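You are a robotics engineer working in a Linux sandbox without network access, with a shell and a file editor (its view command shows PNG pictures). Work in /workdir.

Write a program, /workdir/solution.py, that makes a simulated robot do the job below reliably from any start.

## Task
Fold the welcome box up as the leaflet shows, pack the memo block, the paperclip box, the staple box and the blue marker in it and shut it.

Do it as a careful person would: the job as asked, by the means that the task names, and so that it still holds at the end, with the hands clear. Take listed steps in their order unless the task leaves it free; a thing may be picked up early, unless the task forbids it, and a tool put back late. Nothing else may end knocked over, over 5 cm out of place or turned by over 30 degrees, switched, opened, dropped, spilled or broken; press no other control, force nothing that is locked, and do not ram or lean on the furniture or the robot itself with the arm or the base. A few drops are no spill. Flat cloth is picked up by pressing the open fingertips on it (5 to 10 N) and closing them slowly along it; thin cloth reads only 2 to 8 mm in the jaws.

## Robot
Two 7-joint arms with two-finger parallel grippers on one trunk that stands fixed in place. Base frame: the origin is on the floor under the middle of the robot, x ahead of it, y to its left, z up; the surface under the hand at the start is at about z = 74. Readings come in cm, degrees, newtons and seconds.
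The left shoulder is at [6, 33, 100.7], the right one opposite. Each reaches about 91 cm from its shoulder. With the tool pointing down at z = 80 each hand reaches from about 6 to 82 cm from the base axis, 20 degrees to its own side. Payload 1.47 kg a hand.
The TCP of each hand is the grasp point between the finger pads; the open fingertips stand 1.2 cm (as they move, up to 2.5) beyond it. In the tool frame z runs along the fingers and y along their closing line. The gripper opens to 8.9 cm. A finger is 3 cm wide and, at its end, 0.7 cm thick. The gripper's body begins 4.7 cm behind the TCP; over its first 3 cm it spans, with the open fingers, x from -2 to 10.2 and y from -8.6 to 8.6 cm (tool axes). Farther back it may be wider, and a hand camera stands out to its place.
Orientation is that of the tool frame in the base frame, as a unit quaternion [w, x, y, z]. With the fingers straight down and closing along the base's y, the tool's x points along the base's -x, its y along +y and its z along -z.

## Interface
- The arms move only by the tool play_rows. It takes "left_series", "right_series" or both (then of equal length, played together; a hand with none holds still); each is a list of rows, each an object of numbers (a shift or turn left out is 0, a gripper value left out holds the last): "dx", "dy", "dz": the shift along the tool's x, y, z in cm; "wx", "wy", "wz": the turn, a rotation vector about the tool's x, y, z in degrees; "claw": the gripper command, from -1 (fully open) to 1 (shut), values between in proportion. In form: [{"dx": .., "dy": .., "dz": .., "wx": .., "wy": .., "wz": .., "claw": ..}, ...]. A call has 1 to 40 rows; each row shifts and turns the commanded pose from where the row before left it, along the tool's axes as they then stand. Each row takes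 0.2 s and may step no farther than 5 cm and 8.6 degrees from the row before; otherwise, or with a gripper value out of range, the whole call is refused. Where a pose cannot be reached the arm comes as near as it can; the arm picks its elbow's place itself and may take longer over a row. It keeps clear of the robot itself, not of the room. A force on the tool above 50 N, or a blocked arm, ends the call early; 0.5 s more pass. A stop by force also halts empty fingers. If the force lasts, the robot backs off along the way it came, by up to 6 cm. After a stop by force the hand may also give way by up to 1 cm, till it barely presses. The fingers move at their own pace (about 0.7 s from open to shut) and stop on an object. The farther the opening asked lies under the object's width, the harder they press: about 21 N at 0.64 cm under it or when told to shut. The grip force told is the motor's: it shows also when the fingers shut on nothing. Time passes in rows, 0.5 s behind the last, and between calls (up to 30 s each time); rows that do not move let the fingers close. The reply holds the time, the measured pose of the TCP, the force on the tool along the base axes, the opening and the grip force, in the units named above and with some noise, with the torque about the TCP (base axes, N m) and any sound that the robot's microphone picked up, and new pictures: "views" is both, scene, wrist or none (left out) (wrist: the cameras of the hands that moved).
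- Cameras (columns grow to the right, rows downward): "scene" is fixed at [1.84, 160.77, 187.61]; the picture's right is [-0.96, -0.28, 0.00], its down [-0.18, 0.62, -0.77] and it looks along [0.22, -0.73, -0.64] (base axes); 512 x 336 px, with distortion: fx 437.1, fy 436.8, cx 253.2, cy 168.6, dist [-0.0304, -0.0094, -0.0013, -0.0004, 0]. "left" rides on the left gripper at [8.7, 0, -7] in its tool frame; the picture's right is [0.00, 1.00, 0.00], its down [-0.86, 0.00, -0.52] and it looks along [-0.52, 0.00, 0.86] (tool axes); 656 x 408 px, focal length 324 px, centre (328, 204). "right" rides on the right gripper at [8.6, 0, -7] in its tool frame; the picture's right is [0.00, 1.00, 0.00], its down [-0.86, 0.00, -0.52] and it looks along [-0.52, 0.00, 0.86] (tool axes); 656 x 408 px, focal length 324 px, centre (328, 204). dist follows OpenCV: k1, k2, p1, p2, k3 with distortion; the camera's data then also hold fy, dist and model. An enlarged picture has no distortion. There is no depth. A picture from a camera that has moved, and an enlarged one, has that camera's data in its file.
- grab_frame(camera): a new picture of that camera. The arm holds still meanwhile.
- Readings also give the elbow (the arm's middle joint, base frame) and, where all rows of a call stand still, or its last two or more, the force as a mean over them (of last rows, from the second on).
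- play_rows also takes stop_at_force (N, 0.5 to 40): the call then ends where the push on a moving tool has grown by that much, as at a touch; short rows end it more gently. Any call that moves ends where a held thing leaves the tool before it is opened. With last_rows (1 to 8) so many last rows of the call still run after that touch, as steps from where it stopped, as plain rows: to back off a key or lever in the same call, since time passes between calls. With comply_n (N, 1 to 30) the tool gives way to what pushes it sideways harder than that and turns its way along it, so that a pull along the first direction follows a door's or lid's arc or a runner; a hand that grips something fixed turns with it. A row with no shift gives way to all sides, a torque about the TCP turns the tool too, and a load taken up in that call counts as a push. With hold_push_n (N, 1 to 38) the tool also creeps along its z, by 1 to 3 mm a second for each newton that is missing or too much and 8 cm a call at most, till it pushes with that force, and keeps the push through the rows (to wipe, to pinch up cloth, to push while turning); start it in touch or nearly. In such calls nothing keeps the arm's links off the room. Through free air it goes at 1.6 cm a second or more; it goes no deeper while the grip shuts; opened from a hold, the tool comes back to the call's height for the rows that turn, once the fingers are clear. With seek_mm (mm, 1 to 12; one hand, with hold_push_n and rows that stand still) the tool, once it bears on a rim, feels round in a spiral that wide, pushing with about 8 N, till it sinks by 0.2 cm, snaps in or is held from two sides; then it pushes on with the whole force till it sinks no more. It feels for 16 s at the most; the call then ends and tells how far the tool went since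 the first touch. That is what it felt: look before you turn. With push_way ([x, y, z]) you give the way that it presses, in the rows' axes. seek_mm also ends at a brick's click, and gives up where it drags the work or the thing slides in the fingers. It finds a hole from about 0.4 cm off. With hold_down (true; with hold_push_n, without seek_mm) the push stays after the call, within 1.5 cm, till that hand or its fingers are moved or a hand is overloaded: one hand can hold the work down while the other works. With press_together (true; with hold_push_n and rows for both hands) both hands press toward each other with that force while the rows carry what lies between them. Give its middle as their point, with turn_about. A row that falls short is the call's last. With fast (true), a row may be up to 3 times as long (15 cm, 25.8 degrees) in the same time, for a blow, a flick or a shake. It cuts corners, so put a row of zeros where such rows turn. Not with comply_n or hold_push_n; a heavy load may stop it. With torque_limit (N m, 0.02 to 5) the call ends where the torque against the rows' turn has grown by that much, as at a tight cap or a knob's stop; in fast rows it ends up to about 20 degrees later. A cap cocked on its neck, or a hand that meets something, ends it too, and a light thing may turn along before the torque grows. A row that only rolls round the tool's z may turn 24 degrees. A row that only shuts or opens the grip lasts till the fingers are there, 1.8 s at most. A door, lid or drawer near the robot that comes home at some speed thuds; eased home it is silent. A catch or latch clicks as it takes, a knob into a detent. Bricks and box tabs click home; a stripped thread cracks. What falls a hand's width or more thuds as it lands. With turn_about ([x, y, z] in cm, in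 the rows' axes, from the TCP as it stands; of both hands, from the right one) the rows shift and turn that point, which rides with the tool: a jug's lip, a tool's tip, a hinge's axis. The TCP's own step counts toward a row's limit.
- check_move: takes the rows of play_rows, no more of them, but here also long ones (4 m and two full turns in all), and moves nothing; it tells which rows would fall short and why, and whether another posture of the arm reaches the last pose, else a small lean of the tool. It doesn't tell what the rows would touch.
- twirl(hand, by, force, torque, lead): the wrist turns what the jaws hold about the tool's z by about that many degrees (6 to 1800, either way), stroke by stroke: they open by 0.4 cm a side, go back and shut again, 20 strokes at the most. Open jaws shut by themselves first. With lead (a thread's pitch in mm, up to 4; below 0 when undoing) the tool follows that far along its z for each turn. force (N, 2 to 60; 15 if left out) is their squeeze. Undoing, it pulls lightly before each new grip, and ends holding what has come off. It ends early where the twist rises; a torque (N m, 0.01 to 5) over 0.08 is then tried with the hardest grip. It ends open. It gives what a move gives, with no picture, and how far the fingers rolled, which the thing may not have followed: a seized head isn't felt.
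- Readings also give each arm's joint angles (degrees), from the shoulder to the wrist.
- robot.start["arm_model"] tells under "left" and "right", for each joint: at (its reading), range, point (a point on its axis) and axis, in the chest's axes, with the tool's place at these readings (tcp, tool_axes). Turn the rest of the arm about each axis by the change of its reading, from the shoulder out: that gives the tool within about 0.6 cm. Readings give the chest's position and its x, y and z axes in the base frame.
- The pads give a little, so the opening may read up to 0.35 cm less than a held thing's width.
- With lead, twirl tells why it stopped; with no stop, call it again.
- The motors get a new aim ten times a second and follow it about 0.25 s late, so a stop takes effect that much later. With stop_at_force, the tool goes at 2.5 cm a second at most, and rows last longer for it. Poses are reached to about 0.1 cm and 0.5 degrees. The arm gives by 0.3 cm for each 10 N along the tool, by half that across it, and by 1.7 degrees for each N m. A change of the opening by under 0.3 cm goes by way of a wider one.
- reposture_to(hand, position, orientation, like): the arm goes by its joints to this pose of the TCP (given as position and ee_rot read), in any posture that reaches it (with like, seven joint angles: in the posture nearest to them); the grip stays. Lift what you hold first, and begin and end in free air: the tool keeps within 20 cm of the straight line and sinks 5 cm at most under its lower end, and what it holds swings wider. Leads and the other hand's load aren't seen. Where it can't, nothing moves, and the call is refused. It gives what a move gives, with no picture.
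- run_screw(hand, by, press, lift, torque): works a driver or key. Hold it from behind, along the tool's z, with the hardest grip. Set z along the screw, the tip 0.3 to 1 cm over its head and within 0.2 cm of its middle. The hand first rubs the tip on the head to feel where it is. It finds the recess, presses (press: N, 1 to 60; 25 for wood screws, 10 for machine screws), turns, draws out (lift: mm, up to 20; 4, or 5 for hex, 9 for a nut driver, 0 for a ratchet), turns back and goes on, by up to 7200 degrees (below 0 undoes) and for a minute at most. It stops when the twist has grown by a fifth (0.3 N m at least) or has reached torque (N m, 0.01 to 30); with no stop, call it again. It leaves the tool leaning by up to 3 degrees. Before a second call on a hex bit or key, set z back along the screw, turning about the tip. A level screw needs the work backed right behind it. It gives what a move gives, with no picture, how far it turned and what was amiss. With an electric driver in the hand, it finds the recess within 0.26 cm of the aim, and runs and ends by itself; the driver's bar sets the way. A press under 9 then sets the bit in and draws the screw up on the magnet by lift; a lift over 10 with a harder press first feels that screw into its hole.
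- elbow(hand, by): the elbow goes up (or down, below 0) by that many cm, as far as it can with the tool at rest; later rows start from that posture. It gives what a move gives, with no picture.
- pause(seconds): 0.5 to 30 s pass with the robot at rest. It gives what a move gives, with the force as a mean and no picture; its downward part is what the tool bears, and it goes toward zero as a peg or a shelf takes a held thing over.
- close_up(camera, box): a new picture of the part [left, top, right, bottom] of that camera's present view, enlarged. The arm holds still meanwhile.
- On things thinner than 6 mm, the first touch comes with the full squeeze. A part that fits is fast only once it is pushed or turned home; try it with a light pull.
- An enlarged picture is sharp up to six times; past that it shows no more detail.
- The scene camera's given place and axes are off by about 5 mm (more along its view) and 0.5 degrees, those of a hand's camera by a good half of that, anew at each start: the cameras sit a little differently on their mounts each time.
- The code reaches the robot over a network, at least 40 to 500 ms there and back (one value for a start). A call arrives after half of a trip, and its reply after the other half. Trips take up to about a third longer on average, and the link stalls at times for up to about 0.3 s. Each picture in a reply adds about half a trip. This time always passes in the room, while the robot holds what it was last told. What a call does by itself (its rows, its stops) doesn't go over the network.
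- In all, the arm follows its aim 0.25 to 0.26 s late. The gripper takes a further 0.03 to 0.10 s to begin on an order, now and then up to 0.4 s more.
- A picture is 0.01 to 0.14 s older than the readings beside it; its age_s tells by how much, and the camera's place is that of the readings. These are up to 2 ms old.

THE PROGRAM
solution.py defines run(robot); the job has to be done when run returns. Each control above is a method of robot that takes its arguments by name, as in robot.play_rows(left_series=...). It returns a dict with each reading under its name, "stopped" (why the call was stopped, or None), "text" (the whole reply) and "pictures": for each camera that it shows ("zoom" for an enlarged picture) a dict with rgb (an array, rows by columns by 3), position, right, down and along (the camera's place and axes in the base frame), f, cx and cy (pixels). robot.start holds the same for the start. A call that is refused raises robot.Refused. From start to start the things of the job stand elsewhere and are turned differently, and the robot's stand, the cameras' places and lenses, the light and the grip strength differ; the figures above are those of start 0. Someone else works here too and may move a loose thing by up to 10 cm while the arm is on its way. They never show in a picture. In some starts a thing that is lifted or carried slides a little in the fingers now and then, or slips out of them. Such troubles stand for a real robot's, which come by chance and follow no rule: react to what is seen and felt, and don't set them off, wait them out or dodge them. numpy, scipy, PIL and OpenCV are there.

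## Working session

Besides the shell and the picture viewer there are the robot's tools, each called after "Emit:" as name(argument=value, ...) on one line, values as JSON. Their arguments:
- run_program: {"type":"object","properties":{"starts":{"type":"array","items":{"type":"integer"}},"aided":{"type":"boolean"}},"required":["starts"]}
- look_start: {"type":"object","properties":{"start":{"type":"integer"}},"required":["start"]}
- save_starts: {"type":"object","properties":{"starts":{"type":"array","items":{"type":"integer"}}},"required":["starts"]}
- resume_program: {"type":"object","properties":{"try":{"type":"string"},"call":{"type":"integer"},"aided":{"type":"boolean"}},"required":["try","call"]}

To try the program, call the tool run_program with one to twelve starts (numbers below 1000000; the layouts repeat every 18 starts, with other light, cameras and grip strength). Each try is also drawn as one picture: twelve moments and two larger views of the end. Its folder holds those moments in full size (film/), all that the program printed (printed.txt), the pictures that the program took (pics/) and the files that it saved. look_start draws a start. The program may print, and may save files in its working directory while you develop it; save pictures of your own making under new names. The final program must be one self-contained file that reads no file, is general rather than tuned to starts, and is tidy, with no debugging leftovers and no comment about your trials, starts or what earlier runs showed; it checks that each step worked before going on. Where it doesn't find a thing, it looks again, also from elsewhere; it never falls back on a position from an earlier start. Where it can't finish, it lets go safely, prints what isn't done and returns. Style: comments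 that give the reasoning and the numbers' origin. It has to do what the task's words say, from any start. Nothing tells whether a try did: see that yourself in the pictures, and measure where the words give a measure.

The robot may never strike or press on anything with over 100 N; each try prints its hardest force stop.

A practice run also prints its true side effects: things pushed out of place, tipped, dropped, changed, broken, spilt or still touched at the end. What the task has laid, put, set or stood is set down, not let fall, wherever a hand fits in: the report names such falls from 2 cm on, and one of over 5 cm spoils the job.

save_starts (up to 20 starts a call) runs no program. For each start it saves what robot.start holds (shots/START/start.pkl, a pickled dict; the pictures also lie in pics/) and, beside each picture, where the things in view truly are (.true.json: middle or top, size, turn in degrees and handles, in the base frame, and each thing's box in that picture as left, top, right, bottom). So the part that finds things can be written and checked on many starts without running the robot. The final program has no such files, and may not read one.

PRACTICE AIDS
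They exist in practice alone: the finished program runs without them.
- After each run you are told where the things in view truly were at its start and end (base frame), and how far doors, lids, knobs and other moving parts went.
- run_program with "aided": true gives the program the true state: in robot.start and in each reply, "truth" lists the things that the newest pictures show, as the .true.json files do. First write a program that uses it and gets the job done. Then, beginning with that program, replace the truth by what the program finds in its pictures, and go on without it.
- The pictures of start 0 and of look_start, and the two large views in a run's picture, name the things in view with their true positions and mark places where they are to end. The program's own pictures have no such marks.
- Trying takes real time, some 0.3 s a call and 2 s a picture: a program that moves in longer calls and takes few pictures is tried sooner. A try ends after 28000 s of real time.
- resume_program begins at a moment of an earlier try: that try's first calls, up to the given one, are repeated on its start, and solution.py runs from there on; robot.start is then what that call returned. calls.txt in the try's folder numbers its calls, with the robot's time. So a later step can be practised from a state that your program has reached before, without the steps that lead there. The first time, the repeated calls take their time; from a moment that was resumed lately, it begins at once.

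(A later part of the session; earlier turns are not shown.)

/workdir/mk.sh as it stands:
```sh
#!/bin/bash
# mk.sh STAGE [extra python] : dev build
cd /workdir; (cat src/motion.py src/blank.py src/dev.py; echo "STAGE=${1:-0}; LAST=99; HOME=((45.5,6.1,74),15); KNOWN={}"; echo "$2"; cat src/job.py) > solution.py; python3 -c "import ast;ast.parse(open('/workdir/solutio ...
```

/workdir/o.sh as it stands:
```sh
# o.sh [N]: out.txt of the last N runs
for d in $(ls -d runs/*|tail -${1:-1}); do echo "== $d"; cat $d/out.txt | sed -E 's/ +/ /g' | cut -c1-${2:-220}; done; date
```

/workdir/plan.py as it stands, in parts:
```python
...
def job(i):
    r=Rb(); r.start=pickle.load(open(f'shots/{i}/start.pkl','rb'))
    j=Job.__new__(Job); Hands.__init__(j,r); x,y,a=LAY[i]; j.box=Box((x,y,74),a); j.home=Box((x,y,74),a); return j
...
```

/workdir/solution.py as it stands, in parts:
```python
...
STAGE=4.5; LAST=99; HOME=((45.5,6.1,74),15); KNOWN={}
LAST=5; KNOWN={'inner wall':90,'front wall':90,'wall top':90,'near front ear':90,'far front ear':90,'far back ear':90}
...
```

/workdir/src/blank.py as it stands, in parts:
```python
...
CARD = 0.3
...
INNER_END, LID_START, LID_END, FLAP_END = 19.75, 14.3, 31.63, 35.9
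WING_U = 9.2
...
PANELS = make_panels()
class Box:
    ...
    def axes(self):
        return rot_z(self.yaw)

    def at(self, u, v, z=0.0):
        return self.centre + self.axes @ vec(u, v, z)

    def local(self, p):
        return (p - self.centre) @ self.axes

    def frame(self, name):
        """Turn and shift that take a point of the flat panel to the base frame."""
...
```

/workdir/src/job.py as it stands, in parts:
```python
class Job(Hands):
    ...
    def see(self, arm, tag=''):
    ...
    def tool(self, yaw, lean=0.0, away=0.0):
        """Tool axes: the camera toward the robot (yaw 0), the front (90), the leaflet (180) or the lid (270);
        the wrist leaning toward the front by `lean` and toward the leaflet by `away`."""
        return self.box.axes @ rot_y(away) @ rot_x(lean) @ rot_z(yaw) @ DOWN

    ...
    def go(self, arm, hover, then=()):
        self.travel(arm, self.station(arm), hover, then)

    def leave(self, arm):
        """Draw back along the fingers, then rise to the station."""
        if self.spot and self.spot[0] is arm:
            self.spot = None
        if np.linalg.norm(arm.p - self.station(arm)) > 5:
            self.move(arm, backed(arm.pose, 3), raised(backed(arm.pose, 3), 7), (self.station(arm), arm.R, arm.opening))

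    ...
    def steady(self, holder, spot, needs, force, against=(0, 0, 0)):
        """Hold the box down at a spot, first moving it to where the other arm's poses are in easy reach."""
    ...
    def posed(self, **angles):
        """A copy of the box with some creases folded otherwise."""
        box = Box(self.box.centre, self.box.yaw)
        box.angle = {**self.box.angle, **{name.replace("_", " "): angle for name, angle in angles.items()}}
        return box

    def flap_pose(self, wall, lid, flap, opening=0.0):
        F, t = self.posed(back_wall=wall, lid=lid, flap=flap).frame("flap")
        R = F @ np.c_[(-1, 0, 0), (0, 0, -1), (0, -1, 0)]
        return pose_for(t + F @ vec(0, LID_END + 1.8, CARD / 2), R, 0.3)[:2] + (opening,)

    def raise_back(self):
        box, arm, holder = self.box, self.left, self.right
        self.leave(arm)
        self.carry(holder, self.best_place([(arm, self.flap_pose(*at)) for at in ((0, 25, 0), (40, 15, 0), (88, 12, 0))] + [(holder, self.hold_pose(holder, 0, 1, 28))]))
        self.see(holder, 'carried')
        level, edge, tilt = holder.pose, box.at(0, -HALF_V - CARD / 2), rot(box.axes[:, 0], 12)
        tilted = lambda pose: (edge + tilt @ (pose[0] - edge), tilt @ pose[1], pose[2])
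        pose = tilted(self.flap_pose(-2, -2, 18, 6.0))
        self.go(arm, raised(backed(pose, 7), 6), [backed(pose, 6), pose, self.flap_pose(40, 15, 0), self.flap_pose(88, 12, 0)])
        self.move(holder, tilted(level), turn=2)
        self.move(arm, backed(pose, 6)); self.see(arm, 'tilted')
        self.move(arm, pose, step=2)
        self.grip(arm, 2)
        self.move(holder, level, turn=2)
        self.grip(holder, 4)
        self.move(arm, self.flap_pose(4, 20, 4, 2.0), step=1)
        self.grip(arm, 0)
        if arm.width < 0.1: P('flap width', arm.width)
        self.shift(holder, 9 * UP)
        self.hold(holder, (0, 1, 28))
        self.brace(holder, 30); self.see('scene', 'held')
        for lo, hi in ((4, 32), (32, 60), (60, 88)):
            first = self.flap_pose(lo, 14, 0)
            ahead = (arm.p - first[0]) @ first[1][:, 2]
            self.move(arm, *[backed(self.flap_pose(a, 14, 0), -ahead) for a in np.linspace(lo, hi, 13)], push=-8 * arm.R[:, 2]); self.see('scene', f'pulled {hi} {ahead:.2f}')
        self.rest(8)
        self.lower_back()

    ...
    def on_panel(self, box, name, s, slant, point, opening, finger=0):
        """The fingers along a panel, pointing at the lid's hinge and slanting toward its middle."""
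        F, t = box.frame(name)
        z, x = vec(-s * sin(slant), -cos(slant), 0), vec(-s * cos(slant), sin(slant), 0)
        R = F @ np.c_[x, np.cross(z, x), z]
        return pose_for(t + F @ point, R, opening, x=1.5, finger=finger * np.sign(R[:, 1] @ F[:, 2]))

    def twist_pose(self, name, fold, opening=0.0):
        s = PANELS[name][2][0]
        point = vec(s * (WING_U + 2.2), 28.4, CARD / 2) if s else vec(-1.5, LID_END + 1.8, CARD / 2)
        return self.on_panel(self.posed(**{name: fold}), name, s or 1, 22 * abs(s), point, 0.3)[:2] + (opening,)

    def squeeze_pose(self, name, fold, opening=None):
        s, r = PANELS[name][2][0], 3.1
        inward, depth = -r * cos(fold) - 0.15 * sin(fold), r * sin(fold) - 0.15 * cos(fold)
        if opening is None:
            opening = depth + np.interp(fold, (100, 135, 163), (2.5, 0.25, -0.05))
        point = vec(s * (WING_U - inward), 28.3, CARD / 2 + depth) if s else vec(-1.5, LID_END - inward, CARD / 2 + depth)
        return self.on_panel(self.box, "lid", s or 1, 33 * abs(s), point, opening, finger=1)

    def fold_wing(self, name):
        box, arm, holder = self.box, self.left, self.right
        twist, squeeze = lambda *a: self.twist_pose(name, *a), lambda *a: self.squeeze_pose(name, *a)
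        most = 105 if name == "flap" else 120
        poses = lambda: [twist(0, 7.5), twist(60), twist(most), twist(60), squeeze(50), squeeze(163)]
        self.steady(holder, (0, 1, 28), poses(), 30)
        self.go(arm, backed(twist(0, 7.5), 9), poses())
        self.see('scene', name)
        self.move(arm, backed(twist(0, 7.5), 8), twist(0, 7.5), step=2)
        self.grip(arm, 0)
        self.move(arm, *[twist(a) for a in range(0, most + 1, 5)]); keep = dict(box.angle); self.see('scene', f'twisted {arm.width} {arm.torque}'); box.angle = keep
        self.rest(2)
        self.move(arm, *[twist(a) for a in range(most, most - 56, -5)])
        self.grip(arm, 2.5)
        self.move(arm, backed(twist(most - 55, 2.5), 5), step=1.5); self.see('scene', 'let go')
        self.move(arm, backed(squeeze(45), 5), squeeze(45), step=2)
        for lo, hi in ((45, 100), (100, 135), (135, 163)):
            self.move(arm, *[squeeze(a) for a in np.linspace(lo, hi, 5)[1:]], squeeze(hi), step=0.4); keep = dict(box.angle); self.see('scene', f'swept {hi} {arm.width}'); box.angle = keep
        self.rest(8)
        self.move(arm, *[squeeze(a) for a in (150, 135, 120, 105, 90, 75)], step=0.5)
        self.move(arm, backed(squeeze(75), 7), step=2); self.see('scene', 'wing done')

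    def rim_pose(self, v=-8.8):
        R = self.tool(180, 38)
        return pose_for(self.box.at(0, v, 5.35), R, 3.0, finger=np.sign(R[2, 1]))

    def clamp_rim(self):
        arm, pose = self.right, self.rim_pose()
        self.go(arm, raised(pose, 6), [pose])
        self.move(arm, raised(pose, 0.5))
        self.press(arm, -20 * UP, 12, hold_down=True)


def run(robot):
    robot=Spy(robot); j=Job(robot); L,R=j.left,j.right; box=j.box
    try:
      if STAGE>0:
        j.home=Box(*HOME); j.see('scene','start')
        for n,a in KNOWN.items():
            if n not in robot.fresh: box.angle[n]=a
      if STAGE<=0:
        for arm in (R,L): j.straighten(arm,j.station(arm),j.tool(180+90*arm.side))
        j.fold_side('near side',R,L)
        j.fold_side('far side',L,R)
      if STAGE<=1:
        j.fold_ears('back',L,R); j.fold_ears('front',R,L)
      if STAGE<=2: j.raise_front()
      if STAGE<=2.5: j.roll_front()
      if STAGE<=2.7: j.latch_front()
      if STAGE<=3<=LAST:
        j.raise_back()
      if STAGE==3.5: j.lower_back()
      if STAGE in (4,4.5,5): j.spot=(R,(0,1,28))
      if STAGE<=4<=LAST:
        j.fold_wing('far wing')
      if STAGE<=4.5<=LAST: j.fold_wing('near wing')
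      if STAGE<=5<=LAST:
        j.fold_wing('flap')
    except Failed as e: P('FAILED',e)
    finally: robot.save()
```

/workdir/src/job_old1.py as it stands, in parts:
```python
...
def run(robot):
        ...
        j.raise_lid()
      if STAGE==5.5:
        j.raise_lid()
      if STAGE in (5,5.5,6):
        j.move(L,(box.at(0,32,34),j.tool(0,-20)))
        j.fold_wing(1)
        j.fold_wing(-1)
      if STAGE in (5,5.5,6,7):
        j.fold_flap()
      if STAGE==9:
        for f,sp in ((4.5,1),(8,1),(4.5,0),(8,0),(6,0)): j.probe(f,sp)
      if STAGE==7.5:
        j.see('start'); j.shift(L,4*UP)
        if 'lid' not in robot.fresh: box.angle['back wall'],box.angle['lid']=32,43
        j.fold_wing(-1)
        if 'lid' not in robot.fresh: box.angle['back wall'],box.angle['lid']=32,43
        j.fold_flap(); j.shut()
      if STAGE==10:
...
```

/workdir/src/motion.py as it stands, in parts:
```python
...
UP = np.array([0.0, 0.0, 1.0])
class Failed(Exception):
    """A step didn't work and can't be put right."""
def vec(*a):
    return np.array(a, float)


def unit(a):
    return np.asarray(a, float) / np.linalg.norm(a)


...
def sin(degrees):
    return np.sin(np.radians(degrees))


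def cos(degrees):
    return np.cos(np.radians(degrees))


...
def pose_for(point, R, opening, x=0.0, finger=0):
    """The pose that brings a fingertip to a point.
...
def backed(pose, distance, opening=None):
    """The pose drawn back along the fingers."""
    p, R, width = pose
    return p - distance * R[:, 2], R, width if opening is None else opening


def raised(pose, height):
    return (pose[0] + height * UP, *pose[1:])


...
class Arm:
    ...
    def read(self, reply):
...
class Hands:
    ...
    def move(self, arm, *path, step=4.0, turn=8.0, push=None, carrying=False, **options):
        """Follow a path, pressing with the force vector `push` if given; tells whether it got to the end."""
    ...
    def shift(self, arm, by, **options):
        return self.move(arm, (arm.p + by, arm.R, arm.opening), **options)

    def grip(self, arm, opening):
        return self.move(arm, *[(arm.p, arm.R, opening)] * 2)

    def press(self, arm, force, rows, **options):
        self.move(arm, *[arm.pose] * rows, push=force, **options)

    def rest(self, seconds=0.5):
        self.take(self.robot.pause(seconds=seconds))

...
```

Emit:
resume_program(try="042_start6", call=218, aided=true)

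```text
start 6: the program ran to its end; ended at 572 s after 68 calls; force stops 0; side effects: pack is still touched; pack front is still touched; picture: runs/043_start6/film.png
truly, at the start (base frame, cm): welcome box middle [45.5, 6.1, 74.1], turned 15.0 degrees; memo block middle [51.8, -34.4, 75.3], turned -83.0 degrees; welcome box inside top [45.5, 6.2, 74.3], turned 15.0 degrees; paperclip box middle [54.1, -24.9, 75.4], turned -167.0 degrees; staple box middle [46.7, -26.6, 75.3], turned -174.0 degrees; blue marker middle [53.6, -43.0, 75.3], turned 102.0 degrees; blue marker cap middle [48.9, -43.9, 75.3], turned 102.0 degrees; welcome box front wall middle [48.6, -5.3, 74.1], turned to -0.0 degrees (shut 90.0, open 0.0); welcome box wall top middle [49.3, -8.0, 74.1], turned to -0.0 degrees (shut 90.0, open 0.0); welcome box inner wall middle [50.0, -10.8, 74.1], turned to -0.0 degrees (shut 90.0, open 0.0); welcome box left front ear middle [36.8, -8.4, 74.1], turned to -0.0 degrees (shut 90.0, open 0.0); welcome box left side middle [33.7, 2.9, 74.1], turned to 0.0 degrees (shut 90.0, open 0.0); welcome box right front ear middle [60.4, -2.1, 74.1], turned to -0.0 degrees (shut 90.0, open 0.0); stationery tray middle [51.7, -33.9, 74.7], turned -171.0 degrees; blue plug middle [58.3, -52.8, 74.6], turned 0.0 degrees; welcome box right side middle [57.3, 9.2, 74.1], turned to 0.0 degrees (shut 90.0, open 0.0)
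truly, at the end (base frame, cm): welcome box middle [44.7, 11.2, 74.1], turned -6.0 degrees; memo block middle [51.8, -34.4, 75.3], turned -83.0 degrees; welcome box inside top [44.7, 11.3, 74.3], turned -6.0 degrees; paperclip box middle [54.1, -24.9, 75.4], turned -167.0 degrees; staple box middle [46.7, -26.6, 75.3], turned -174.0 degrees; blue marker middle [53.6, -43.0, 75.3], turned 102.0 degrees; welcome box lid flap middle [47.6, 39.5, 88.7], turned to 35.4 degrees (shut 90.0, open 0.0); welcome box right side middle [54.3, 10.2, 76.7], turned to 90.0 degrees (shut 90.0, open 0.0); welcome box inner wall middle [43.8, 2.7, 76.7], turned to 88.6 degrees (shut 90.0, open 0.0); welcome box left side middle [35.1, 12.1, 76.7], turned to 89.8 degrees (shut 90.0, open 0.0); welcome box back wall middle [45.8, 22.3, 75.7], turned to 36.5 degrees (shut 90.0, open 0.0); welcome box right back ear middle [52.4, 19.2, 76.7], turned to 90.3 degrees (shut 90.0, open 0.0); welcome box left back ear middle [38.8, 20.6, 76.7], turned to 90.4 degrees (shut 90.0, open 0.0); welcome box front wall middle [43.8, 2.0, 76.7], turned to 89.5 degrees (shut 90.0, open 0.0); welcome box lid middle [46.8, 31.5, 81.9], turned to -3.1 degrees (shut 90.0, open 0.0); welcome box right lid wing middle [55.5, 29.8, 83.8], turned to 99.1 degrees (shut 90.0, open 0.0)
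truly, parts that move: welcome box front wall turns from 90 (shut) to 0 (open) degrees: -0 at the start, -0 to 90.6 on the way, 89.5 at the end; welcome box wall top turns from 90 (shut) to 0 (open) degrees: -0 at the start, -0 to 97.8 on the way, 90.6 at the end; welcome box inner wall turns from 90 (shut) to 0 (open) degrees: -0 at the start, -0 to 106 on the way, 88.6 at the end; welcome box left front ear turns from 90 (shut) to 0 (open) degrees: -0 at the start, -0 to 89.7 on the way, 89.6 at the end; welcome box left side turns from 90 (shut) to 0 (open) degrees: 0 at the start, 0 to 90.6 on the way, 89.8 at the end; welcome box right front ear turns from 90 (shut) to 0 (open) degrees: -0 at the start, -0 to -0 on the way, -0 at the end; welcome box right side turns from 90 (shut) to 0 (open) degrees: 0 at the start, 0 to 90.2 on the way, 90 at the end; welcome box left back ear turns from 90 (shut) to 0 (open) degrees: 90.6 at the start, 90.4 to 90.6 on the way, 90.4 at the end
```

```bash
cd /workdir; sh o.sh | sed -E 's/(IW|NS|FS|FW|WT|NBE|FBE)=(8[89]|9[01]) //g'
```

```text
== runs/043_start6
1 start BW=36 fwing=99 box[44.7, 10.7, 74.1],20.0,0 l [16.44 29.47 16.23] F[ 0. 1. -1.] r [-0.15 1.02 2.58] F[-4. 0. 32.]
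 place [ 0. 0. -25. 27.18 50.61 0. ]
 ! 3 stopped in row 3 (right hand): the held thing left the tool; the commanded pose is now the measured one
 meant [44.7 10.7 74. ] -5.0
11 carried NFE=90 BW=36 box[44.4, 10.9, 74.1],-5.0,0 r [-9.68 -2.21 4.59] F[ 0. -0. -0.]
 check 10 left hand would fall short: row 2, 3, 4, 5, 6 (row 2: the arm would meet the robot's body; short by 0.0 cm and 41.0 degrees; another posture of the arm reaches the last p
24 near wing BW=36 NFE=90 box[44.5, 11.0, 74.1],-5.0,0 l [-16.86 32.87 17.3 ] F[-1. 0. -0.] r [0.07 1.35 2.55] F[-2. -3. 30.]
28 twisted 0.34 [-0.14 -0.05 -0.09] nwing=119 BW=33 box[44.5, 11.0, 74.1],-5.0,0 l [-6.9 24.13 15.42] F[0. 1. 3.] r [0.12 1.39 2.58] F[-3. -1. 31.]
33 let go BW=35 NFE=90 nwing=65 box[44.5, 11.0, 74.1],-5.0,0 l [-11.96 26.68 19.8 ] F[0. 0. 0.] r [0.11 1.38 2.57] F[-3. -2. 30.]
36 swept 100 5.52 nwing=96 BW=35 box[44.5, 11.0, 74.1],-5.0,0 l [-11.36 25.53 12.05] F[-2. -1. -1.] r [0.13 1.39 2.57] F[-1. -0. 29.]
38 swept 135 2.62 nwing=126 BW=35 box[44.6, 11.1, 74.1],-5.0,0 l [-10.11 25.34 12.55] F[-3. 1. 0.] r [0.07 1.29 2.58] F[-1. -1. 30.]
40 swept 163 1.02 nwing=164 BW=37 box[44.7, 11.1, 74.1],-6.0,0 l [-9.49 25.46 12.33] F[-6. 1. 1.] r [0.03 1.3 2.59] F[ 1. 1. 29.]
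44 wing done BW=34 NFE=90 nwing=98 box[44.7, 11.1, 74.1],-6.0,0 l [-16.5 30.56 15.34] F[0. 1. 1.] r [0.06 1.28 2.57] F[-0. -1. 30.]
 place [ 0. 0. 0. 42.81 53.36 0. ]
48 flap BW=34 NFE=90 box[44.7, 11.1, 74.1],-6.0,0 l [-0.09 38.79 19.93] F[-0. 0. 1.] r [0.05 1.28 2.55] F[-0. -1. 31.]
52 twisted 0.33 [-0.21 -0.02 -0.08] flap=104 lid=1 BW=33 box[44.7, 11.1, 74.1],-6.0,0 l [ 0.09 24.45 15.58] F[-3. -2. -1.] r [0.07 1.28 2.55] F[ 1. 1. 30.]
57 let go flap=50 BW=35 NFE=90 box[44.7, 11.2, 74.1],-6.0,0 l [ 0.07 28.57 21.83] F[-1. 0. -0.] r [0.03 1.23 2.55] F[-0. 0. 30.]
60 swept 100 5.56 flap=57 BW=32 lid=-1 box[44.7, 11.2, 74.1],-6.0,0 l [ 0.07 29.06 14.32] F[ 1. 0. -0.] r [0.03 1.23 2.55] F[ 1. -1. 30.]
62 swept 135 2.57 flap=42 lid=-2 BW=36 box[44.7, 11.2, 74.1],-6.0,0 l [ 0.01 27.44 13.99] F[-0. 1. 1.] r [0.03 1.23 2.54] F[-0. -1. 30.]
64 swept 163 1.27 flap=21 lid=-3 BW=37 box[44.7, 11.2, 74.1],-6.0,0 l [-0.01 27.01 13.11] F[1. 1. 0.] r [0.03 1.22 2.54] F[-0. -1. 30.]
68 wing done flap=35 BW=36 NFE=90 box[44.7, 11.2, 74.1],-6.0,0 l [ 0.05 36. 19.03] F[-0. -1. -0.] r [0.04 1.23 2.54] F[ 1. 0. 28.]
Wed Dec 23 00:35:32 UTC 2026
```

```bash
cd /workdir; grep -n "def shut2" -A45 src/job_old1.py | cut -c1-200; cat runs/036_start6/out.txt | cut -c1-200 | tail -30; grep -n "" runs/043_start6/calls.txt | sed -n '262,276p'
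```

```text
284:    def shut2(self):
285-        box, L, R = self.box, self.left, self.right
286-        def at(wall, lid, r=2.5, off=0.0):
287-            e = wall + lid
288-            return self.behind(HALF_V + 5.15 * cos(wall) + r * cos(e) + (0.15 + off) * sin(e), 0.15 + 5.15 * sin(wall) + r * sin(e) - (0.15 + off) * cos(e), min(45, 170 - e))
289-        self.move(L, self.behind(19, 4, 35), self.behind(22, 12, 45), step=1.5); self.see('clear')
290-        prev = (box.angle['back wall'], box.angle['lid'])
291-        self.grip(R, 4); self.shift(R, -8 * R.R[:, 2]); self.see('free')
292-        self.clamp_rim(); self.see('clamped')
293-        self.move(L, at(*prev, off=5), step=1.5); self.move(L, at(*prev, off=0.3), step=1); self.see('near')
294-        for st in ((50, 25), (70, 27), (88, 30), (89, 40), (89, 50), (89, 62), (89, 72), (88, 80), (88, 86)):
295-            self.move(L, *[at(*(np.array(prev) + (np.array(st) - prev) * k / 4)) for k in range(1, 5)], step=0.4, turn=4); self.see(st); prev = st
296-            self.robot.grab_frame(camera='right')
297-            if np.linalg.norm(L.force) > 22: raise Failed('jam')
298-        self.shift(R, 1 * UP - 2 * box.axes[:, 1], step=0.5); self.see('R off')
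299-        self.press(L, -12 * UP, 12); self.see('pressed'); self.robot.grab_frame(camera='right')
300-        self.shift(L, 5 * UP, step=1); self.see('let go'); self.rest(10); self.see('10 s')
301-        self.shift(R, 6 * UP - 4 * box.axes[:, 1]); self.robot.grab_frame(camera='right')
302-
303-    def wing_pose(self, s, fold, slant, back=0.0, opening=0.0):
304-        box, name = self.box, ('near wing', 'far wing')[s > 0]
305-        box.angle[name] = fold
306-        F, t = box.frame(name)
307-        z, x = vec(-s * sin(slant), -cos(slant), 0), vec(-s * cos(slant), sin(slant), 0)
308-        tip = vec(s * (WING_U + 2.3), 28.6, CARD / 2) - 1.5 * x
309-        return t + F @ (tip - (tip_reach(0.3) + back) * z), F @ np.c_[x, np.cross(z, x), z], opening
310-
311-    def swing_via(self, arm, poses):
312-        q, miss = arm.posture(*poses[0][:2])
313-        for p, R, *_ in poses:
314-            q, miss = arm.solve(p, R, q)
315-        P('  swing', q, miss)
316-        from_ = [float(a) for a in p]
317-        for attempt in range(2):
318-            try:
319-                return self.take(self.robot.reposture_to(hand=arm.name, position=from_, orientation=to_quat(R), like=[float(a) for a in q]))
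320-            except self.robot.Refused as e:
321-                P('  refused', e)
322-                mid = (arm.joints + q) / 2
323-                self.swing_q(arm, mid)
324-        raise Failed('swing')
325-
326-    def swing_q(self, arm, q):
327-        p, R = arm.forward(q)[:2]
328-        P('  via', self.box.local(p))
329-        self.take(self.robot.reposture_to(hand=arm.name, position=[float(a) for a in p], orientation=to_quat(R), like=[float(a) for a in q]))
1 start BW=47 L=27 F=0? NW=88 FW=87 NS=91 FS=0? [47.1, 0.8, 74.2] 4.0 0 tcp [ 0.09 15.13  3.54] F [ 0.1  1.3 -1.1]
3 clear BW=32 L=23 F=93 NW=88 FW=87 NS=91 FS=89 [47.1, 0.8, 74.2] 4.0 0 tcp [-0.09 24.61 12.57] F [-0.  -0.3 -1.2]
6 free BW=33 L=23 F=93 NW=88 FW=87 NS=91 FS=89? [47.1, 0.8, 74.1] 4.0 0 tcp [-0.08 24.6  12.56] F [-0.2 -0.4 -0.1]
  rim [ 0.24 -8.85  5.15] [-5.43 -2.59 16.65]
9 clamped BW=31 L=22 F=93 NW=88 FW=87 NS=91 FS=89 [47.2, 0.8, 74.1] 4.0 0 tcp [-0.19 24.65 12.58] F [ 0.1 -0.   0.1]
12 near BW=36 L=24 F=93 NW=88 FW=87 NS=91? FS=89 [47.2, 0.8, 74.1] 4.0 0 tcp [-0.16 18.13  5.21] F [ 0.6  0.8 -0.8]
14 (50, 25) BW=49 L=26 F=93 NW=88 FW=87 NS=91? FS=89 [47.2, 0.8, 74.1] 4.0 0 tcp [ 0.16 15.99  7.02] F [-0.3  0.8  0. ]
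17 (70, 27) BW=67 L=35 F=93 NW=88 FW=87 NS=91? FS=89 [47.2, 0.9, 74.1] 4.0 0 tcp [-0.05 13.34  8.1 ] F [ 0.3  0.9 -1.1]
20 (88, 30) BW=81 L=45 F=93 NW=88 FW=87 NS=91? FS=89 [47.2, 0.9, 74.1] 4.0 0 tcp [ 0.03 11.04  8.08] F [ 0.4  2.1 -0.2]
23 (89, 40) BW=85 L=46 F=93 NW=87 FW=87 NS=91? FS=89 [47.2, 0.9, 74.1] 4.0 0 tcp [ 0.06 10.53  8.26] F [-0.6  2.6  0.9]
26 (89, 50) BW=86 L=45 F=93 NW=86 FW=87 NS=91? FS=89 [47.2, 0.9, 74.1] 4.0 0 tcp [ 0.12 10.24  8.62] F [-1.1  7.5  9. ]
29 (89, 62) BW=88 L=42 F=93 NW=84 FW=87 NS=91? FS=89 [47.2, 0.8, 74.1] 4.0 0 tcp [0.16 9.74 8.99] F [-2.7 13.  15.7]
32 (89, 72) BW=90 L=40 F=93 NW=80 FW=87 NS=91? FS=89 [47.3, 0.8, 74.1] 4.0 0 tcp [0.04 9.21 9.25] F [-3.2 19.1 24.9]
FAILED jam
262:262 519.5 s grab_frame
263:263 522.1 s play_rows
264:264 522.2 s check_move
265:265 532.1 s play_rows
266:266 532.2 s grab_frame
267:267 533.8 s play_rows
268:268 535.4 s play_rows
269:269 540.4 s play_rows
270:270 540.5 s grab_frame
271:271 543.1 s pause
272:272 546.2 s play_rows
273:273 547.4 s play_rows
274:274 548.7 s play_rows
275:275 548.8 s grab_frame
276:276 551.9 s play_rows
```

```bash
cd /workdir; grep -n "def behind" -A5 src/job_old1.py | cut -c1-200; python3 - <<'E'
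s=open('src/job.py').read()
s=s.replace("s, r = PANELS[name][2][0], 3.1\n","s, r = PANELS[name][2][0], np.interp(fold, (75, 125), (2.3, 3.1))\n")
s=s.replace("opening = depth + np.interp(fold, (100, 135, 163), (2.5, 0.25, -0.05))","opening = depth + np.interp(fold, (100, 135, 163), (3.0, 0.25, -0.05))")
s=s.replace("most = 105 if","most = 110 if")
s=s.replace("self.move(arm, backed(twist(most - 55, 2.5), 5), step=1.5); self.see('scene', 'let go')","self.move(arm, backed(twist(most - 55, 2.5), 5), step=1.5); self.see('scene', 'let go'); self.see(arm, 'let go')")
s=s.replace('''        self.rest(8)
        self.move(arm, *[squeeze(a) for a in (150,''','''        if name == "flap":
            self.crease_lid()
        else:
            self.rest(8)
        self.move(arm, *[squeeze(a) for a in (150,''')
s=s.replace('''    def rim_pose(self, v=-8.8):''','''    def crease_lid(self):
        box, arm = self.box, self.left
        wall, lid = box.angle["back wall"], box.angle["lid"]

        def bend(to_wall, to_lid):
            path, start = [], vec(box.angle["back wall"], box.angle["lid"])
            for share in np.linspace(0, 1, 13)[1:]:
                box.angle["back wall"], box.angle["lid"] = start + share * (vec(to_wall, to_lid) - start)
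                path.append(self.squeeze_pose("flap", 163))
            self.move(arm, *path)
        bend(18, 86); keep = dict(box.angle); self.see('scene', 'creased'); box.angle = keep
        self.rest(5)
        bend(wall, 36)

    def push_pose(self, wall, lid, r=2.5, off=0.0):
        F, t = self.posed(back_wall=wall, lid=lid).frame("lid")
        return pose_for(t + F @ vec(0, LID_START + r, -off), self.tool(270, -min(45, 170 - wall - lid)), 5.0, x=-1.5)

    def shut(self):
        box, arm, holder = self.box, self.left, self.right
        self.leave(arm)
        self.clamp_rim(); self.see('scene', 'clamped')
        prev = vec(box.angle["back wall"], box.angle["lid"])
        self.go(arm, backed(self.push_pose(*prev, off=6), 8), [self.push_pose(*prev), self.push_pose(89, 86)])
        self.move(arm, self.push_pose(*prev, off=6), self.push_pose(*prev, off=0.3), step=1.5); self.see('scene', 'near')
        for st in ((55, 38), (72, 38), (88, 38), (89, 48), (89, 60), (89, 70), (89, 78), (89, 85), (89, 90)):
            self.move(arm, *[self.push_pose(*(prev + (vec(*st) - prev) * k / 4)) for k in range(1, 5)], step=0.4, turn=4); self.see('scene', st); prev = vec(*st)
            self.robot.grab_frame(camera='right')
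            if np.linalg.norm(arm.force) > 22: raise Failed('jam')
        self.shift(holder, 1 * UP - 2 * box.axes[:, 1], step=0.5); self.see('scene', 'R off')
        self.shift(arm, 5 * UP, step=1); self.see('scene', 'let go'); self.rest(10); self.see('scene', '10 s')
        self.shift(holder, 6 * UP - 4 * box.axes[:, 1]); self.robot.grab_frame(camera='right')

    def rim_pose(self, v=-9.0):''')
s=s.replace("j.fold_wing('flap')\n","j.fold_wing('flap')\n      if STAGE<=7<=LAST: j.shut()\n")
open('src/job.py','w').write(s)
E
./mk.sh 5 "LAST=7; KNOWN={'inner wall':90,'front wall':90,'wall top':90,'near front ear':90,'far front ear':90,'far back ear':90,'far wing':98}"
```

```text
229:    def behind(self, v, z, lean):
230-        R = self.tool(-90, -lean)
231-        return self.box.at(0, v, z) - R @ vec(-1.5, 0, tip_reach(5)), R, 5.0
232-
233-    def wall_up(self):
234-        box, arm, at = self.box, self.left, self.behind
```

Emit:
resume_program(try="043_start6", call=262, aided=true)

```text
start 6: the program ran to its end; ended at 562 s after 23 calls; force stops 1, the hardest at 66 N; side effects: pack is still touched; pack front is still touched; pack lid is still touched; picture: runs/044_start6/film.png
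truly, at the start (base frame, cm): welcome box middle [45.5, 6.1, 74.1], turned 15.0 degrees; memo block middle [51.8, -34.4, 75.3], turned -83.0 degrees; welcome box inside top [45.5, 6.2, 74.3], turned 15.0 degrees; paperclip box middle [54.1, -24.9, 75.4], turned -167.0 degrees; staple box middle [46.7, -26.6, 75.3], turned -174.0 degrees; blue marker middle [53.6, -43.0, 75.3], turned 102.0 degrees; blue marker cap middle [48.9, -43.9, 75.3], turned 102.0 degrees; welcome box front wall middle [48.6, -5.3, 74.1], turned to -0.0 degrees (shut 90.0, open 0.0); welcome box wall top middle [49.3, -8.0, 74.1], turned to -0.0 degrees (shut 90.0, open 0.0); welcome box inner wall middle [50.0, -10.8, 74.1], turned to -0.0 degrees (shut 90.0, open 0.0); welcome box left front ear middle [36.8, -8.4, 74.1], turned to -0.0 degrees (shut 90.0, open 0.0); welcome box left side middle [33.7, 2.9, 74.1], turned to 0.0 degrees (shut 90.0, open 0.0); welcome box right front ear middle [60.4, -2.1, 74.1], turned to -0.0 degrees (shut 90.0, open 0.0); stationery tray middle [51.7, -33.9, 74.7], turned -171.0 degrees; blue plug middle [58.3, -52.8, 74.6], turned 0.0 degrees; welcome box right side middle [57.3, 9.2, 74.1], turned to 0.0 degrees (shut 90.0, open 0.0)
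truly, at the end (base frame, cm): welcome box middle [44.7, 10.7, 74.1], turned -7.0 degrees; memo block middle [51.8, -34.4, 75.3], turned -83.0 degrees; welcome box inside top [44.8, 10.8, 74.3], turned -7.0 degrees; paperclip box middle [54.1, -24.9, 75.4], turned -167.0 degrees; staple box middle [46.7, -26.6, 75.3], turned -174.0 degrees; blue marker middle [53.6, -43.0, 75.3], turned 102.0 degrees; welcome box lid flap middle [46.8, 27.9, 95.9], turned to 57.7 degrees (shut 90.0, open 0.0); welcome box back wall middle [45.8, 19.8, 76.7], turned to 89.9 degrees (shut 90.0, open 0.0); welcome box right side middle [54.4, 9.5, 76.7], turned to 89.5 degrees (shut 90.0, open 0.0); welcome box right back ear middle [52.5, 18.4, 76.7], turned to 94.7 degrees (shut 90.0, open 0.0); welcome box inner wall middle [43.8, 2.3, 76.7], turned to 88.9 degrees (shut 90.0, open 0.0); welcome box left side middle [35.1, 11.8, 76.7], turned to 89.3 degrees (shut 90.0, open 0.0); welcome box left back ear middle [39.0, 20.0, 76.7], turned to 94.7 degrees (shut 90.0, open 0.0); welcome box front wall middle [43.7, 1.6, 76.7], turned to 89.7 degrees (shut 90.0, open 0.0); welcome box lid middle [46.4, 24.3, 86.6], turned to -31.6 degrees (shut 90.0, open 0.0); welcome box left lid wing middle [37.3, 23.9, 87.9], turned to 97.7 degrees (shut 90.0, open 0.0)
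truly, parts that move: welcome box front wall turns from 90 (shut) to 0 (open) degrees: -0 at the start, -0 to 90 on the way, 89.7 at the end; welcome box wall top turns from 90 (shut) to 0 (open) degrees: -0 at the start, -0 to 90.9 on the way, 90.6 at the end; welcome box inner wall turns from 90 (shut) to 0 (open) degrees: -0 at the start, -0 to 88.9 on the way, 88.9 at the end; welcome box left front ear turns from 90 (shut) to 0 (open) degrees: -0 at the start, -0 to -0 on the way, -0 at the end; welcome box left side turns from 90 (shut) to 0 (open) degrees: 0 at the start, 0 to 89.9 on the way, 89.3 at the end; welcome box right front ear turns from 90 (shut) to 0 (open) degrees: -0 at the start, -0 to -0 on the way, -0 at the end; welcome box right side turns from 90 (shut) to 0 (open) degrees: 0 at the start, 0 to 90.1 on the way, 89.5 at the end; welcome box left back ear turns from 90 (shut) to 0 (open) degrees: 90.5 at the start, 90.4 to 95.4 on the way, 94.7 at the end
```

```bash
cd /workdir; sh o.sh | sed -E 's/(IW|NS|FS|FW|WT|NBE|FBE|NFE)=(8[89]|9[01]) //g'
```

```text
== runs/044_start6
1 start BW=34 nwing=98 box[44.7, 11.1, 74.1],-6.0,0 l [-16.49 30.56 15.34] F[-0. 1. -1.] r [0.07 1.3 2.56] F[ 1. -0. 30.]
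 place [ 0. 0. 0. 43.08 53.26 0. ]
5 flap BW=34 lid=-2 box[44.7, 11.1, 74.1],-6.0,0 l [-0.08 38.82 19.93] F[-0. 1. -1.] r [0.07 1.29 2.55] F[-0. 1. 29.]
9 twisted 0.33 [-0.27 0.05 -0.04] flap=108 lid=1 BW=33 box[44.7, 11.1, 74.1],-6.0,0 l [ 0.1 24.59 15.07] F[-3. -3. -2.] r [0.08 1.32 2.55] F[ 1. 1. 29.]
14 let go flap=56 BW=33 lid=-1 box[44.7, 11.1, 74.1],-6.0,0 l [-0. 28.45 21.35] F[ 0. -1. -1.] r [0.08 1.33 2.54] F[-0. 1. 30.]
15 let go flap=56 BW=33 lid=-1 fwing=99 box[44.7, 11.1, 74.1],-6.0,0 l [-0. 28.45 21.35] F[ 0. -1. -1.]
18 swept 100 5.68 flap=58 BW=41 lid=-1 fwing=99 box[44.7, 11.1, 74.1],-6.0,0 l [ 0.09 29.98 13.01] F[ 0. 0. -0.] r [0.08 1.33 2.54] F[ 1. 0. 30.]
20 swept 135 2.62 flap=58 BW=43 lid=-1 fwing=99 box[44.7, 11.1, 74.1],-6.0,0 l [ 0.03 28.72 13.67] F[-3. 12. 9.] r [0.09 1.31 2.53] F[-0. -1. 30.]
22 swept 163 1.01 flap=58 BW=84 lid=-58 fwing=99 box[44.7, 11.1, 74.1],-6.0,0 l [ 0.03 27.56 12.26] F[1. 5. 2.] r [0.1 1.26 2.52] F[-0. -2. 30.]
 ! 23 stopped in row 8 (left hand): the force on the tool passed its limit at 66 N (the readings are from after the stop); the commanded pose is now the mea
FAILED the left arm was stopped
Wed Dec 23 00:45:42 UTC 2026
```

```bash
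cd /workdir; python3 - <<'E'
s=open('src/job.py').read()
a=s.index("    def twist_pose(self"); b=s.index("def run(robot)")
s=s[:a]+'''    def twist_pose(self, name, fold, opening=0.0):
        s = PANELS[name][2][0]
        return self.on_panel(self.posed(**{name: fold}), name, s, 22, vec(s * (WING_U + 2.2), 28.4, CARD / 2), 0.3)[:2] + (opening,)

    def squeeze_pose(self, name, fold):
        s, r = PANELS[name][2][0], np.interp(fold, (75, 125), (2.7, 3.1))
        inward, depth = -r * cos(fold) - 0.15 * sin(fold), r * sin(fold) - 0.15 * cos(fold)
        opening = depth + np.interp(fold, (100, 135, 163), (2.5, 0.25, -0.05))
        return self.on_panel(self.box, "lid", s, 33, vec(s * (WING_U - inward), 28.3, CARD / 2 + depth), opening, finger=1)

    def fold_wing(self, name):
        box, arm, holder = self.box, self.left, self.right
        twist, squeeze = lambda *a: self.twist_pose(name, *a), lambda *a: self.squeeze_pose(name, *a)
        poses = lambda: [twist(0, 7.5), twist(60), twist(125), twist(60), squeeze(50), squeeze(163)]
        self.steady(holder, (0, 1, 28), poses(), 30)
        self.go(arm, backed(twist(0, 7.5), 9), poses())
        self.see('scene', name)
        self.move(arm, backed(twist(0, 7.5), 8), twist(0, 7.5), step=2)
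        self.grip(arm, 0)
        self.move(arm, *[twist(a) for a in range(0, 126, 5)])
        self.rest(2)
        self.move(arm, *[twist(a) for a in range(125, 69, -5)])
        self.grip(arm, 2.5)
        self.move(arm, backed(twist(70, 2.5), 5), step=1.5); self.see('scene', 'let go')
        self.move(arm, backed(squeeze(50), 5), squeeze(50), step=2)
        self.move(arm, *[squeeze(a) for a in np.linspace(50, 163, 13)[1:]], squeeze(163), step=0.4); keep = dict(box.angle); self.see('scene', f'swept {arm.width}'); box.angle = keep
        self.rest(8)
        self.move(arm, *[squeeze(a) for a in (150, 135, 120, 105, 90, 75)], step=0.5)
        self.move(arm, backed(squeeze(75), 7), step=2); self.see('scene', 'wing done')

    def fold_flap(self):
        box, arm = self.box, self.left

        def pose(fold, opening=0.0, low=0.0):
            return self.flap_pose(box.angle["back wall"] - 22 * low, box.angle["lid"], fold, opening)
        poses = lambda: [pose(0, 7.5), pose(60, 0, 0.5), pose(130, 0, 1)]
        self.steady(self.right, (0, 1, 28), poses(), 30)
        self.go(arm, backed(pose(0, 7.5), 8), poses()); self.see(arm, 'flap')
        self.move(arm, pose(0, 7.5), step=2)
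        self.grip(arm, 0)
        self.move(arm, *[pose(a, 0, min(1, a / 90)) for a in range(0, 131, 5)]); keep = dict(box.angle); self.see('scene', f'twisted {arm.width} {arm.torque}'); box.angle = keep
        self.rest(8)
        self.move(arm, *[pose(a, 0, (a - 75) / 55) for a in range(130, 74, -5)])
        self.grip(arm, 4)
        self.move(arm, backed(arm.pose, 6)); self.see('scene', 'flap done')

    def push_pose(self, wall, lid, off=0.0):
        """The shut fingers on the lid's outside, near its hinge."""
        F, t = self.posed(back_wall=wall, lid=lid).frame("lid")
        slant = np.interp(wall + lid, (36, 118, 180), (25, 60, 105))
        R = self.tool(0, wall + lid - slant - 90)
        return pose_for(t + F @ vec(0, LID_START + 2.3, -off - 0.65 * abs(cos(slant))), R, 0)

    def tuck_pose(self, lid, fold, wall=88):
        """One fingertip on the lid and one on the flap, either side of their crease."""
        box = self.posed(back_wall=wall, lid=lid, flap=fold)
        (F, t), (G, s) = box.frame("lid"), box.frame("flap")
        upper, lower = t + F @ vec(0, LID_END - 2.6, 0), s + G @ vec(0, LID_END + 2.0, 0)
        x, y = box.axes[:, 0], unit(upper - lower)
        R = np.c_[x, -y, -np.cross(x, y)]
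        return pose_for((upper + lower) / 2, R, np.linalg.norm(upper - lower))

    def shut(self):
        box, arm, holder = self.box, self.left, self.right
        self.leave(arm)
        self.clamp_rim(); self.see('scene', 'clamped')
        prev = vec(box.angle["back wall"], box.angle["lid"])
        first = self.push_pose(*prev, off=0.5)
        self.go(arm, raised(backed(first, 24), 3), [backed(first, 20), first, self.push_pose(88, 28), self.push_pose(89, 86)])
        self.move(arm, backed(first, 20), first, step=2); self.see('scene', 'near')
        for st in ((60, 12), (88, 28), (89, 42), (89, 52), (89, 60)):
            self.move(arm, *[self.push_pose(*(prev + (vec(*st) - prev) * k / 6)) for k in range(1, 7)], step=0.4, turn=4); self.see('scene', st); prev = vec(*st)
            if np.linalg.norm(arm.force) > 22: raise Failed('jam')
        self.tuck()

    def tuck(self):
        box, arm, holder = self.box, self.left, self.right
        self.robot.grab_frame(camera='right')
        start = self.tuck_pose(61, 72)
        self.move(holder, backed(holder.pose, 5), backed(start, 5), step=1.5); self.see('scene', 'R off'); self.robot.grab_frame(camera='right')
        self.move(holder, start, *[self.tuck_pose(62, f) for f in (80, 90, 100, 106)], step=0.4); self.see('scene', 'tucked'); self.robot.grab_frame(camera='right')
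        for lid in (68, 74, 79, 82):
            self.move(arm, self.push_pose(89, lid - 2), step=0.4, turn=3)
            self.move(holder, self.tuck_pose(lid, np.interp(lid, (76, 82), (106, 96))), step=0.4, turn=3); self.see('scene', lid)
            if np.linalg.norm(holder.force) > 15: raise Failed('jam')
        self.robot.grab_frame(camera='right')
        R = self.tool(180, 15)
        on = lambda z: pose_for(box.at(0, -5.6, z), R, 6, finger=np.sign(R[2, 1]))
        self.move(holder, on(7.4), step=0.4, turn=3); self.see('scene', 'turned')
        self.move(arm, self.push_pose(89, 88), step=0.4, turn=3)
        self.move(holder, on(5.8), step=0.4); self.see('scene', 'down')
        self.press(holder, -12 * UP, 10); self.see('scene', 'pressed')
        self.shift(arm, 5 * UP, step=1); self.see('scene', 'L off')
        self.shift(holder, 5 * UP, step=1); self.see('scene', 'R off'); self.rest(10); self.see('scene', '10 s')
        self.shift(holder, 6 * UP - 4 * box.axes[:, 1]); self.robot.grab_frame(camera='right')

    def rim_pose(self, v=-9.0):
        R = self.tool(180, 38)
        return pose_for(self.box.at(0, v, 5.35), R, 3.0, finger=np.sign(R[2, 1]))

    def clamp_rim(self):
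        arm, pose = self.right, self.rim_pose()
        self.leave(arm)
        self.go(arm, raised(pose, 6), [pose])
        self.move(arm, raised(pose, 0.5))
        self.press(arm, -20 * UP, 12, hold_down=True)


'''+s[b:]
s=s.replace("j.fold_wing('flap')\n","j.fold_flap()\n").replace("      if STAGE<=7<=LAST: j.shut()\n","      if STAGE<=7<=LAST: j.shut()\n      if STAGE==8: j.tuck()\n")
open('src/job.py','w').write(s)
E
./mk.sh 5 "LAST=7; KNOWN={'inner wall':90,'front wall':90,'wall top':90,'near front ear':90,'far front ear':90,'far back ear':90,'far wing':98}"
python3 - <<'E'
import sys; sys.argv=['x','0']
from plan import *
j=job(6); b=j.box
for p,R,w in (j.tuck_pose(61,72),j.tuck_pose(82,96),j.rim_pose(),j.push_pose(36,0),j.push_pose(89,88),j.flap_pose(36,0,0)): print(b.local(p),(b.axes.T@R)[:,0],(b.axes.T@R)[:,2],w,np.linalg.det(R))
E
```

```text
[-0.   -5.17 15.45] [1. 0. 0.] [ 0. -0. -1.] 3.9137359350421064 0.9999999999999998
[ 0.   -7.84  9.3 ] [1. 0. 0.] [-0.    0.5  -0.86] 3.3309229919755876 0.9999999999999997
[ -0.   -11.72   6.4 ] [ 1. -0. -0.] [-0.    0.62 -0.79] 3.0 1.0
[ 0.   18.03  4.4 ] [-1. -0.  0.] [ 0.   -0.98 -0.19] 0 0.9999999999999998
[-0.    7.63  8.08] [-1. -0.  0.] [ 0.   -0.27 -0.96] 0 1.0
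[-0.   30.8  15.88] [-1.  0.  0.] [ 0.   -0.81 -0.59] 0.0 0.9999999999999996
```

Emit:
resume_program(try="043_start6", call=262, aided=true)

```text
start 6: the program ran to its end; ended at 583 s after 26 calls; force stops 1, the hardest at 50 N; side effects: pack front is still touched; pack inner is still touched; picture: runs/045_start6/film.png
truly, at the start (base frame, cm): welcome box middle [45.5, 6.1, 74.1], turned 15.0 degrees; memo block middle [51.8, -34.4, 75.3], turned -83.0 degrees; welcome box inside top [45.5, 6.2, 74.3], turned 15.0 degrees; paperclip box middle [54.1, -24.9, 75.4], turned -167.0 degrees; staple box middle [46.7, -26.6, 75.3], turned -174.0 degrees; blue marker middle [53.6, -43.0, 75.3], turned 102.0 degrees; blue marker cap middle [48.9, -43.9, 75.3], turned 102.0 degrees; welcome box front wall middle [48.6, -5.3, 74.1], turned to -0.0 degrees (shut 90.0, open 0.0); welcome box wall top middle [49.3, -8.0, 74.1], turned to -0.0 degrees (shut 90.0, open 0.0); welcome box inner wall middle [50.0, -10.8, 74.1], turned to -0.0 degrees (shut 90.0, open 0.0); welcome box left front ear middle [36.8, -8.4, 74.1], turned to -0.0 degrees (shut 90.0, open 0.0); welcome box left side middle [33.7, 2.9, 74.1], turned to 0.0 degrees (shut 90.0, open 0.0); welcome box right front ear middle [60.4, -2.1, 74.1], turned to -0.0 degrees (shut 90.0, open 0.0); stationery tray middle [51.7, -33.9, 74.7], turned -171.0 degrees; blue plug middle [58.3, -52.8, 74.6], turned 0.0 degrees; welcome box right side middle [57.3, 9.2, 74.1], turned to 0.0 degrees (shut 90.0, open 0.0)
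truly, at the end (base frame, cm): welcome box middle [43.9, 8.3, 79.2], turned -6.0 degrees; memo block middle [51.8, -34.4, 75.3], turned -83.0 degrees; welcome box inside top [43.9, 8.3, 79.4], turned -6.0 degrees; paperclip box middle [54.1, -24.9, 75.4], turned -167.0 degrees; staple box middle [46.7, -26.6, 75.3], turned -174.0 degrees; blue marker middle [53.6, -43.0, 75.3], turned 102.0 degrees; welcome box front wall middle [42.9, -0.8, 76.3], turned to 89.5 degrees (shut 90.0, open 0.0); welcome box inner wall middle [43.0, -0.2, 76.7], turned to 88.2 degrees (shut 90.0, open 0.0); welcome box wall top middle [42.8, -1.9, 78.5], turned to 91.0 degrees (shut 90.0, open 0.0); welcome box right front ear middle [49.6, -1.2, 76.4], turned to 89.6 degrees (shut 90.0, open 0.0); welcome box left front ear middle [36.2, 0.3, 76.4], turned to 89.6 degrees (shut 90.0, open 0.0); welcome box right side middle [53.3, 5.8, 81.3], turned to 90.0 degrees (shut 90.0, open 0.0); welcome box left side middle [34.1, 7.9, 81.3], turned to 89.8 degrees (shut 90.0, open 0.0); welcome box right back ear middle [51.3, 13.5, 86.1], turned to 90.1 degrees (shut 90.0, open 0.0); welcome box left back ear middle [37.8, 14.9, 86.1], turned to 90.2 degrees (shut 90.0, open 0.0); welcome box back wall middle [44.9, 17.4, 86.3], turned to 19.9 degrees (shut 90.0, open 0.0)
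truly, parts that move: welcome box front wall turns from 90 (shut) to 0 (open) degrees: -0 at the start, -0 to 89.5 on the way, 89.5 at the end; welcome box wall top turns from 90 (shut) to 0 (open) degrees: -0 at the start, -0 to 91 on the way, 91 at the end; welcome box inner wall turns from 90 (shut) to 0 (open) degrees: -0 at the start, -0 to 88.6 on the way, 88.2 at the end; welcome box left front ear turns from 90 (shut) to 0 (open) degrees: -0 at the start, -0 to 89.6 on the way, 89.6 at the end; welcome box left side turns from 90 (shut) to 0 (open) degrees: 0 at the start, 0 to 89.9 on the way, 89.8 at the end; welcome box right front ear turns from 90 (shut) to 0 (open) degrees: -0 at the start, -0 to 89.6 on the way, 89.6 at the end; welcome box right side turns from 90 (shut) to 0 (open) degrees: 0 at the start, 0 to 90 on the way, 90 at the end; welcome box back wall turns from 90 (shut) to 0 (open) degrees: 34 at the start, 19.1 to 35.2 on the way, 19.9 at the end
```

```bash
cd /workdir; sh o.sh | sed -E 's/(IW|NS|FS|FW|WT|NBE|FBE|NFE)=(8[89]|9[01]) //g'
```

```text
== runs/045_start6
1 start BW=34 nwing=98 box[44.7, 11.1, 74.1],-6.0,0 l [-16.49 30.56 15.34] F[-0. 1. -1.] r [0.07 1.3 2.56] F[ 1. -0. 30.]
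 place [ 0. 0. 0. 42.1 53.23 0. ]
5 flap BW=34 box[44.7, 11.1, 74.1],-6.0,0 l [-0.04 37.93 19.37] F[-0. 0. -1.]
9 twisted 0.31 [-0.17 0.1 0.27] flap=129 lid=-1 fwing=99 box[44.7, 11.1, 74.1],-6.0,0 l [-0.04 27.63 7.51] F[ 1. -2. -0.] r [0.04 1.3 2.54] F[-1. -0. 31.]
14 flap done BW=20 flap=75 box[44.7, 11.1, 74.1],-6.0,0 l [-0.03 24.38 22.42] F[-0. -0. 1.] r [0.05 1.32 2.54] F[ 1. 1. 29.]
 ! 16 stopped in row 3 (right hand): the held thing left the tool; the commanded pose is now the measured one
22 clamped flap=75 BW=20 box[43.8, 8.7, 76.6],-6.0,16 l [-1.28 24.42 34.92] F[-0. -0. 0.] r [ 0.67 -9.66 2.78] F[-1. -1. 7.]
 check 8 left hand would fall short: row 4, 5, 6, 7 (row 4: joint 2, 7 at its end (1 is at the shoulder); short by 16.0 cm and 0.0 degrees; another posture of the arm reaches the 
 ! 26 stopped in row 19 (left hand): the force on the tool passed its limit at 50 N (the readings are from after the stop); the commanded pose is now the me
FAILED the left arm was stopped
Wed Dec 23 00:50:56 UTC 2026
```

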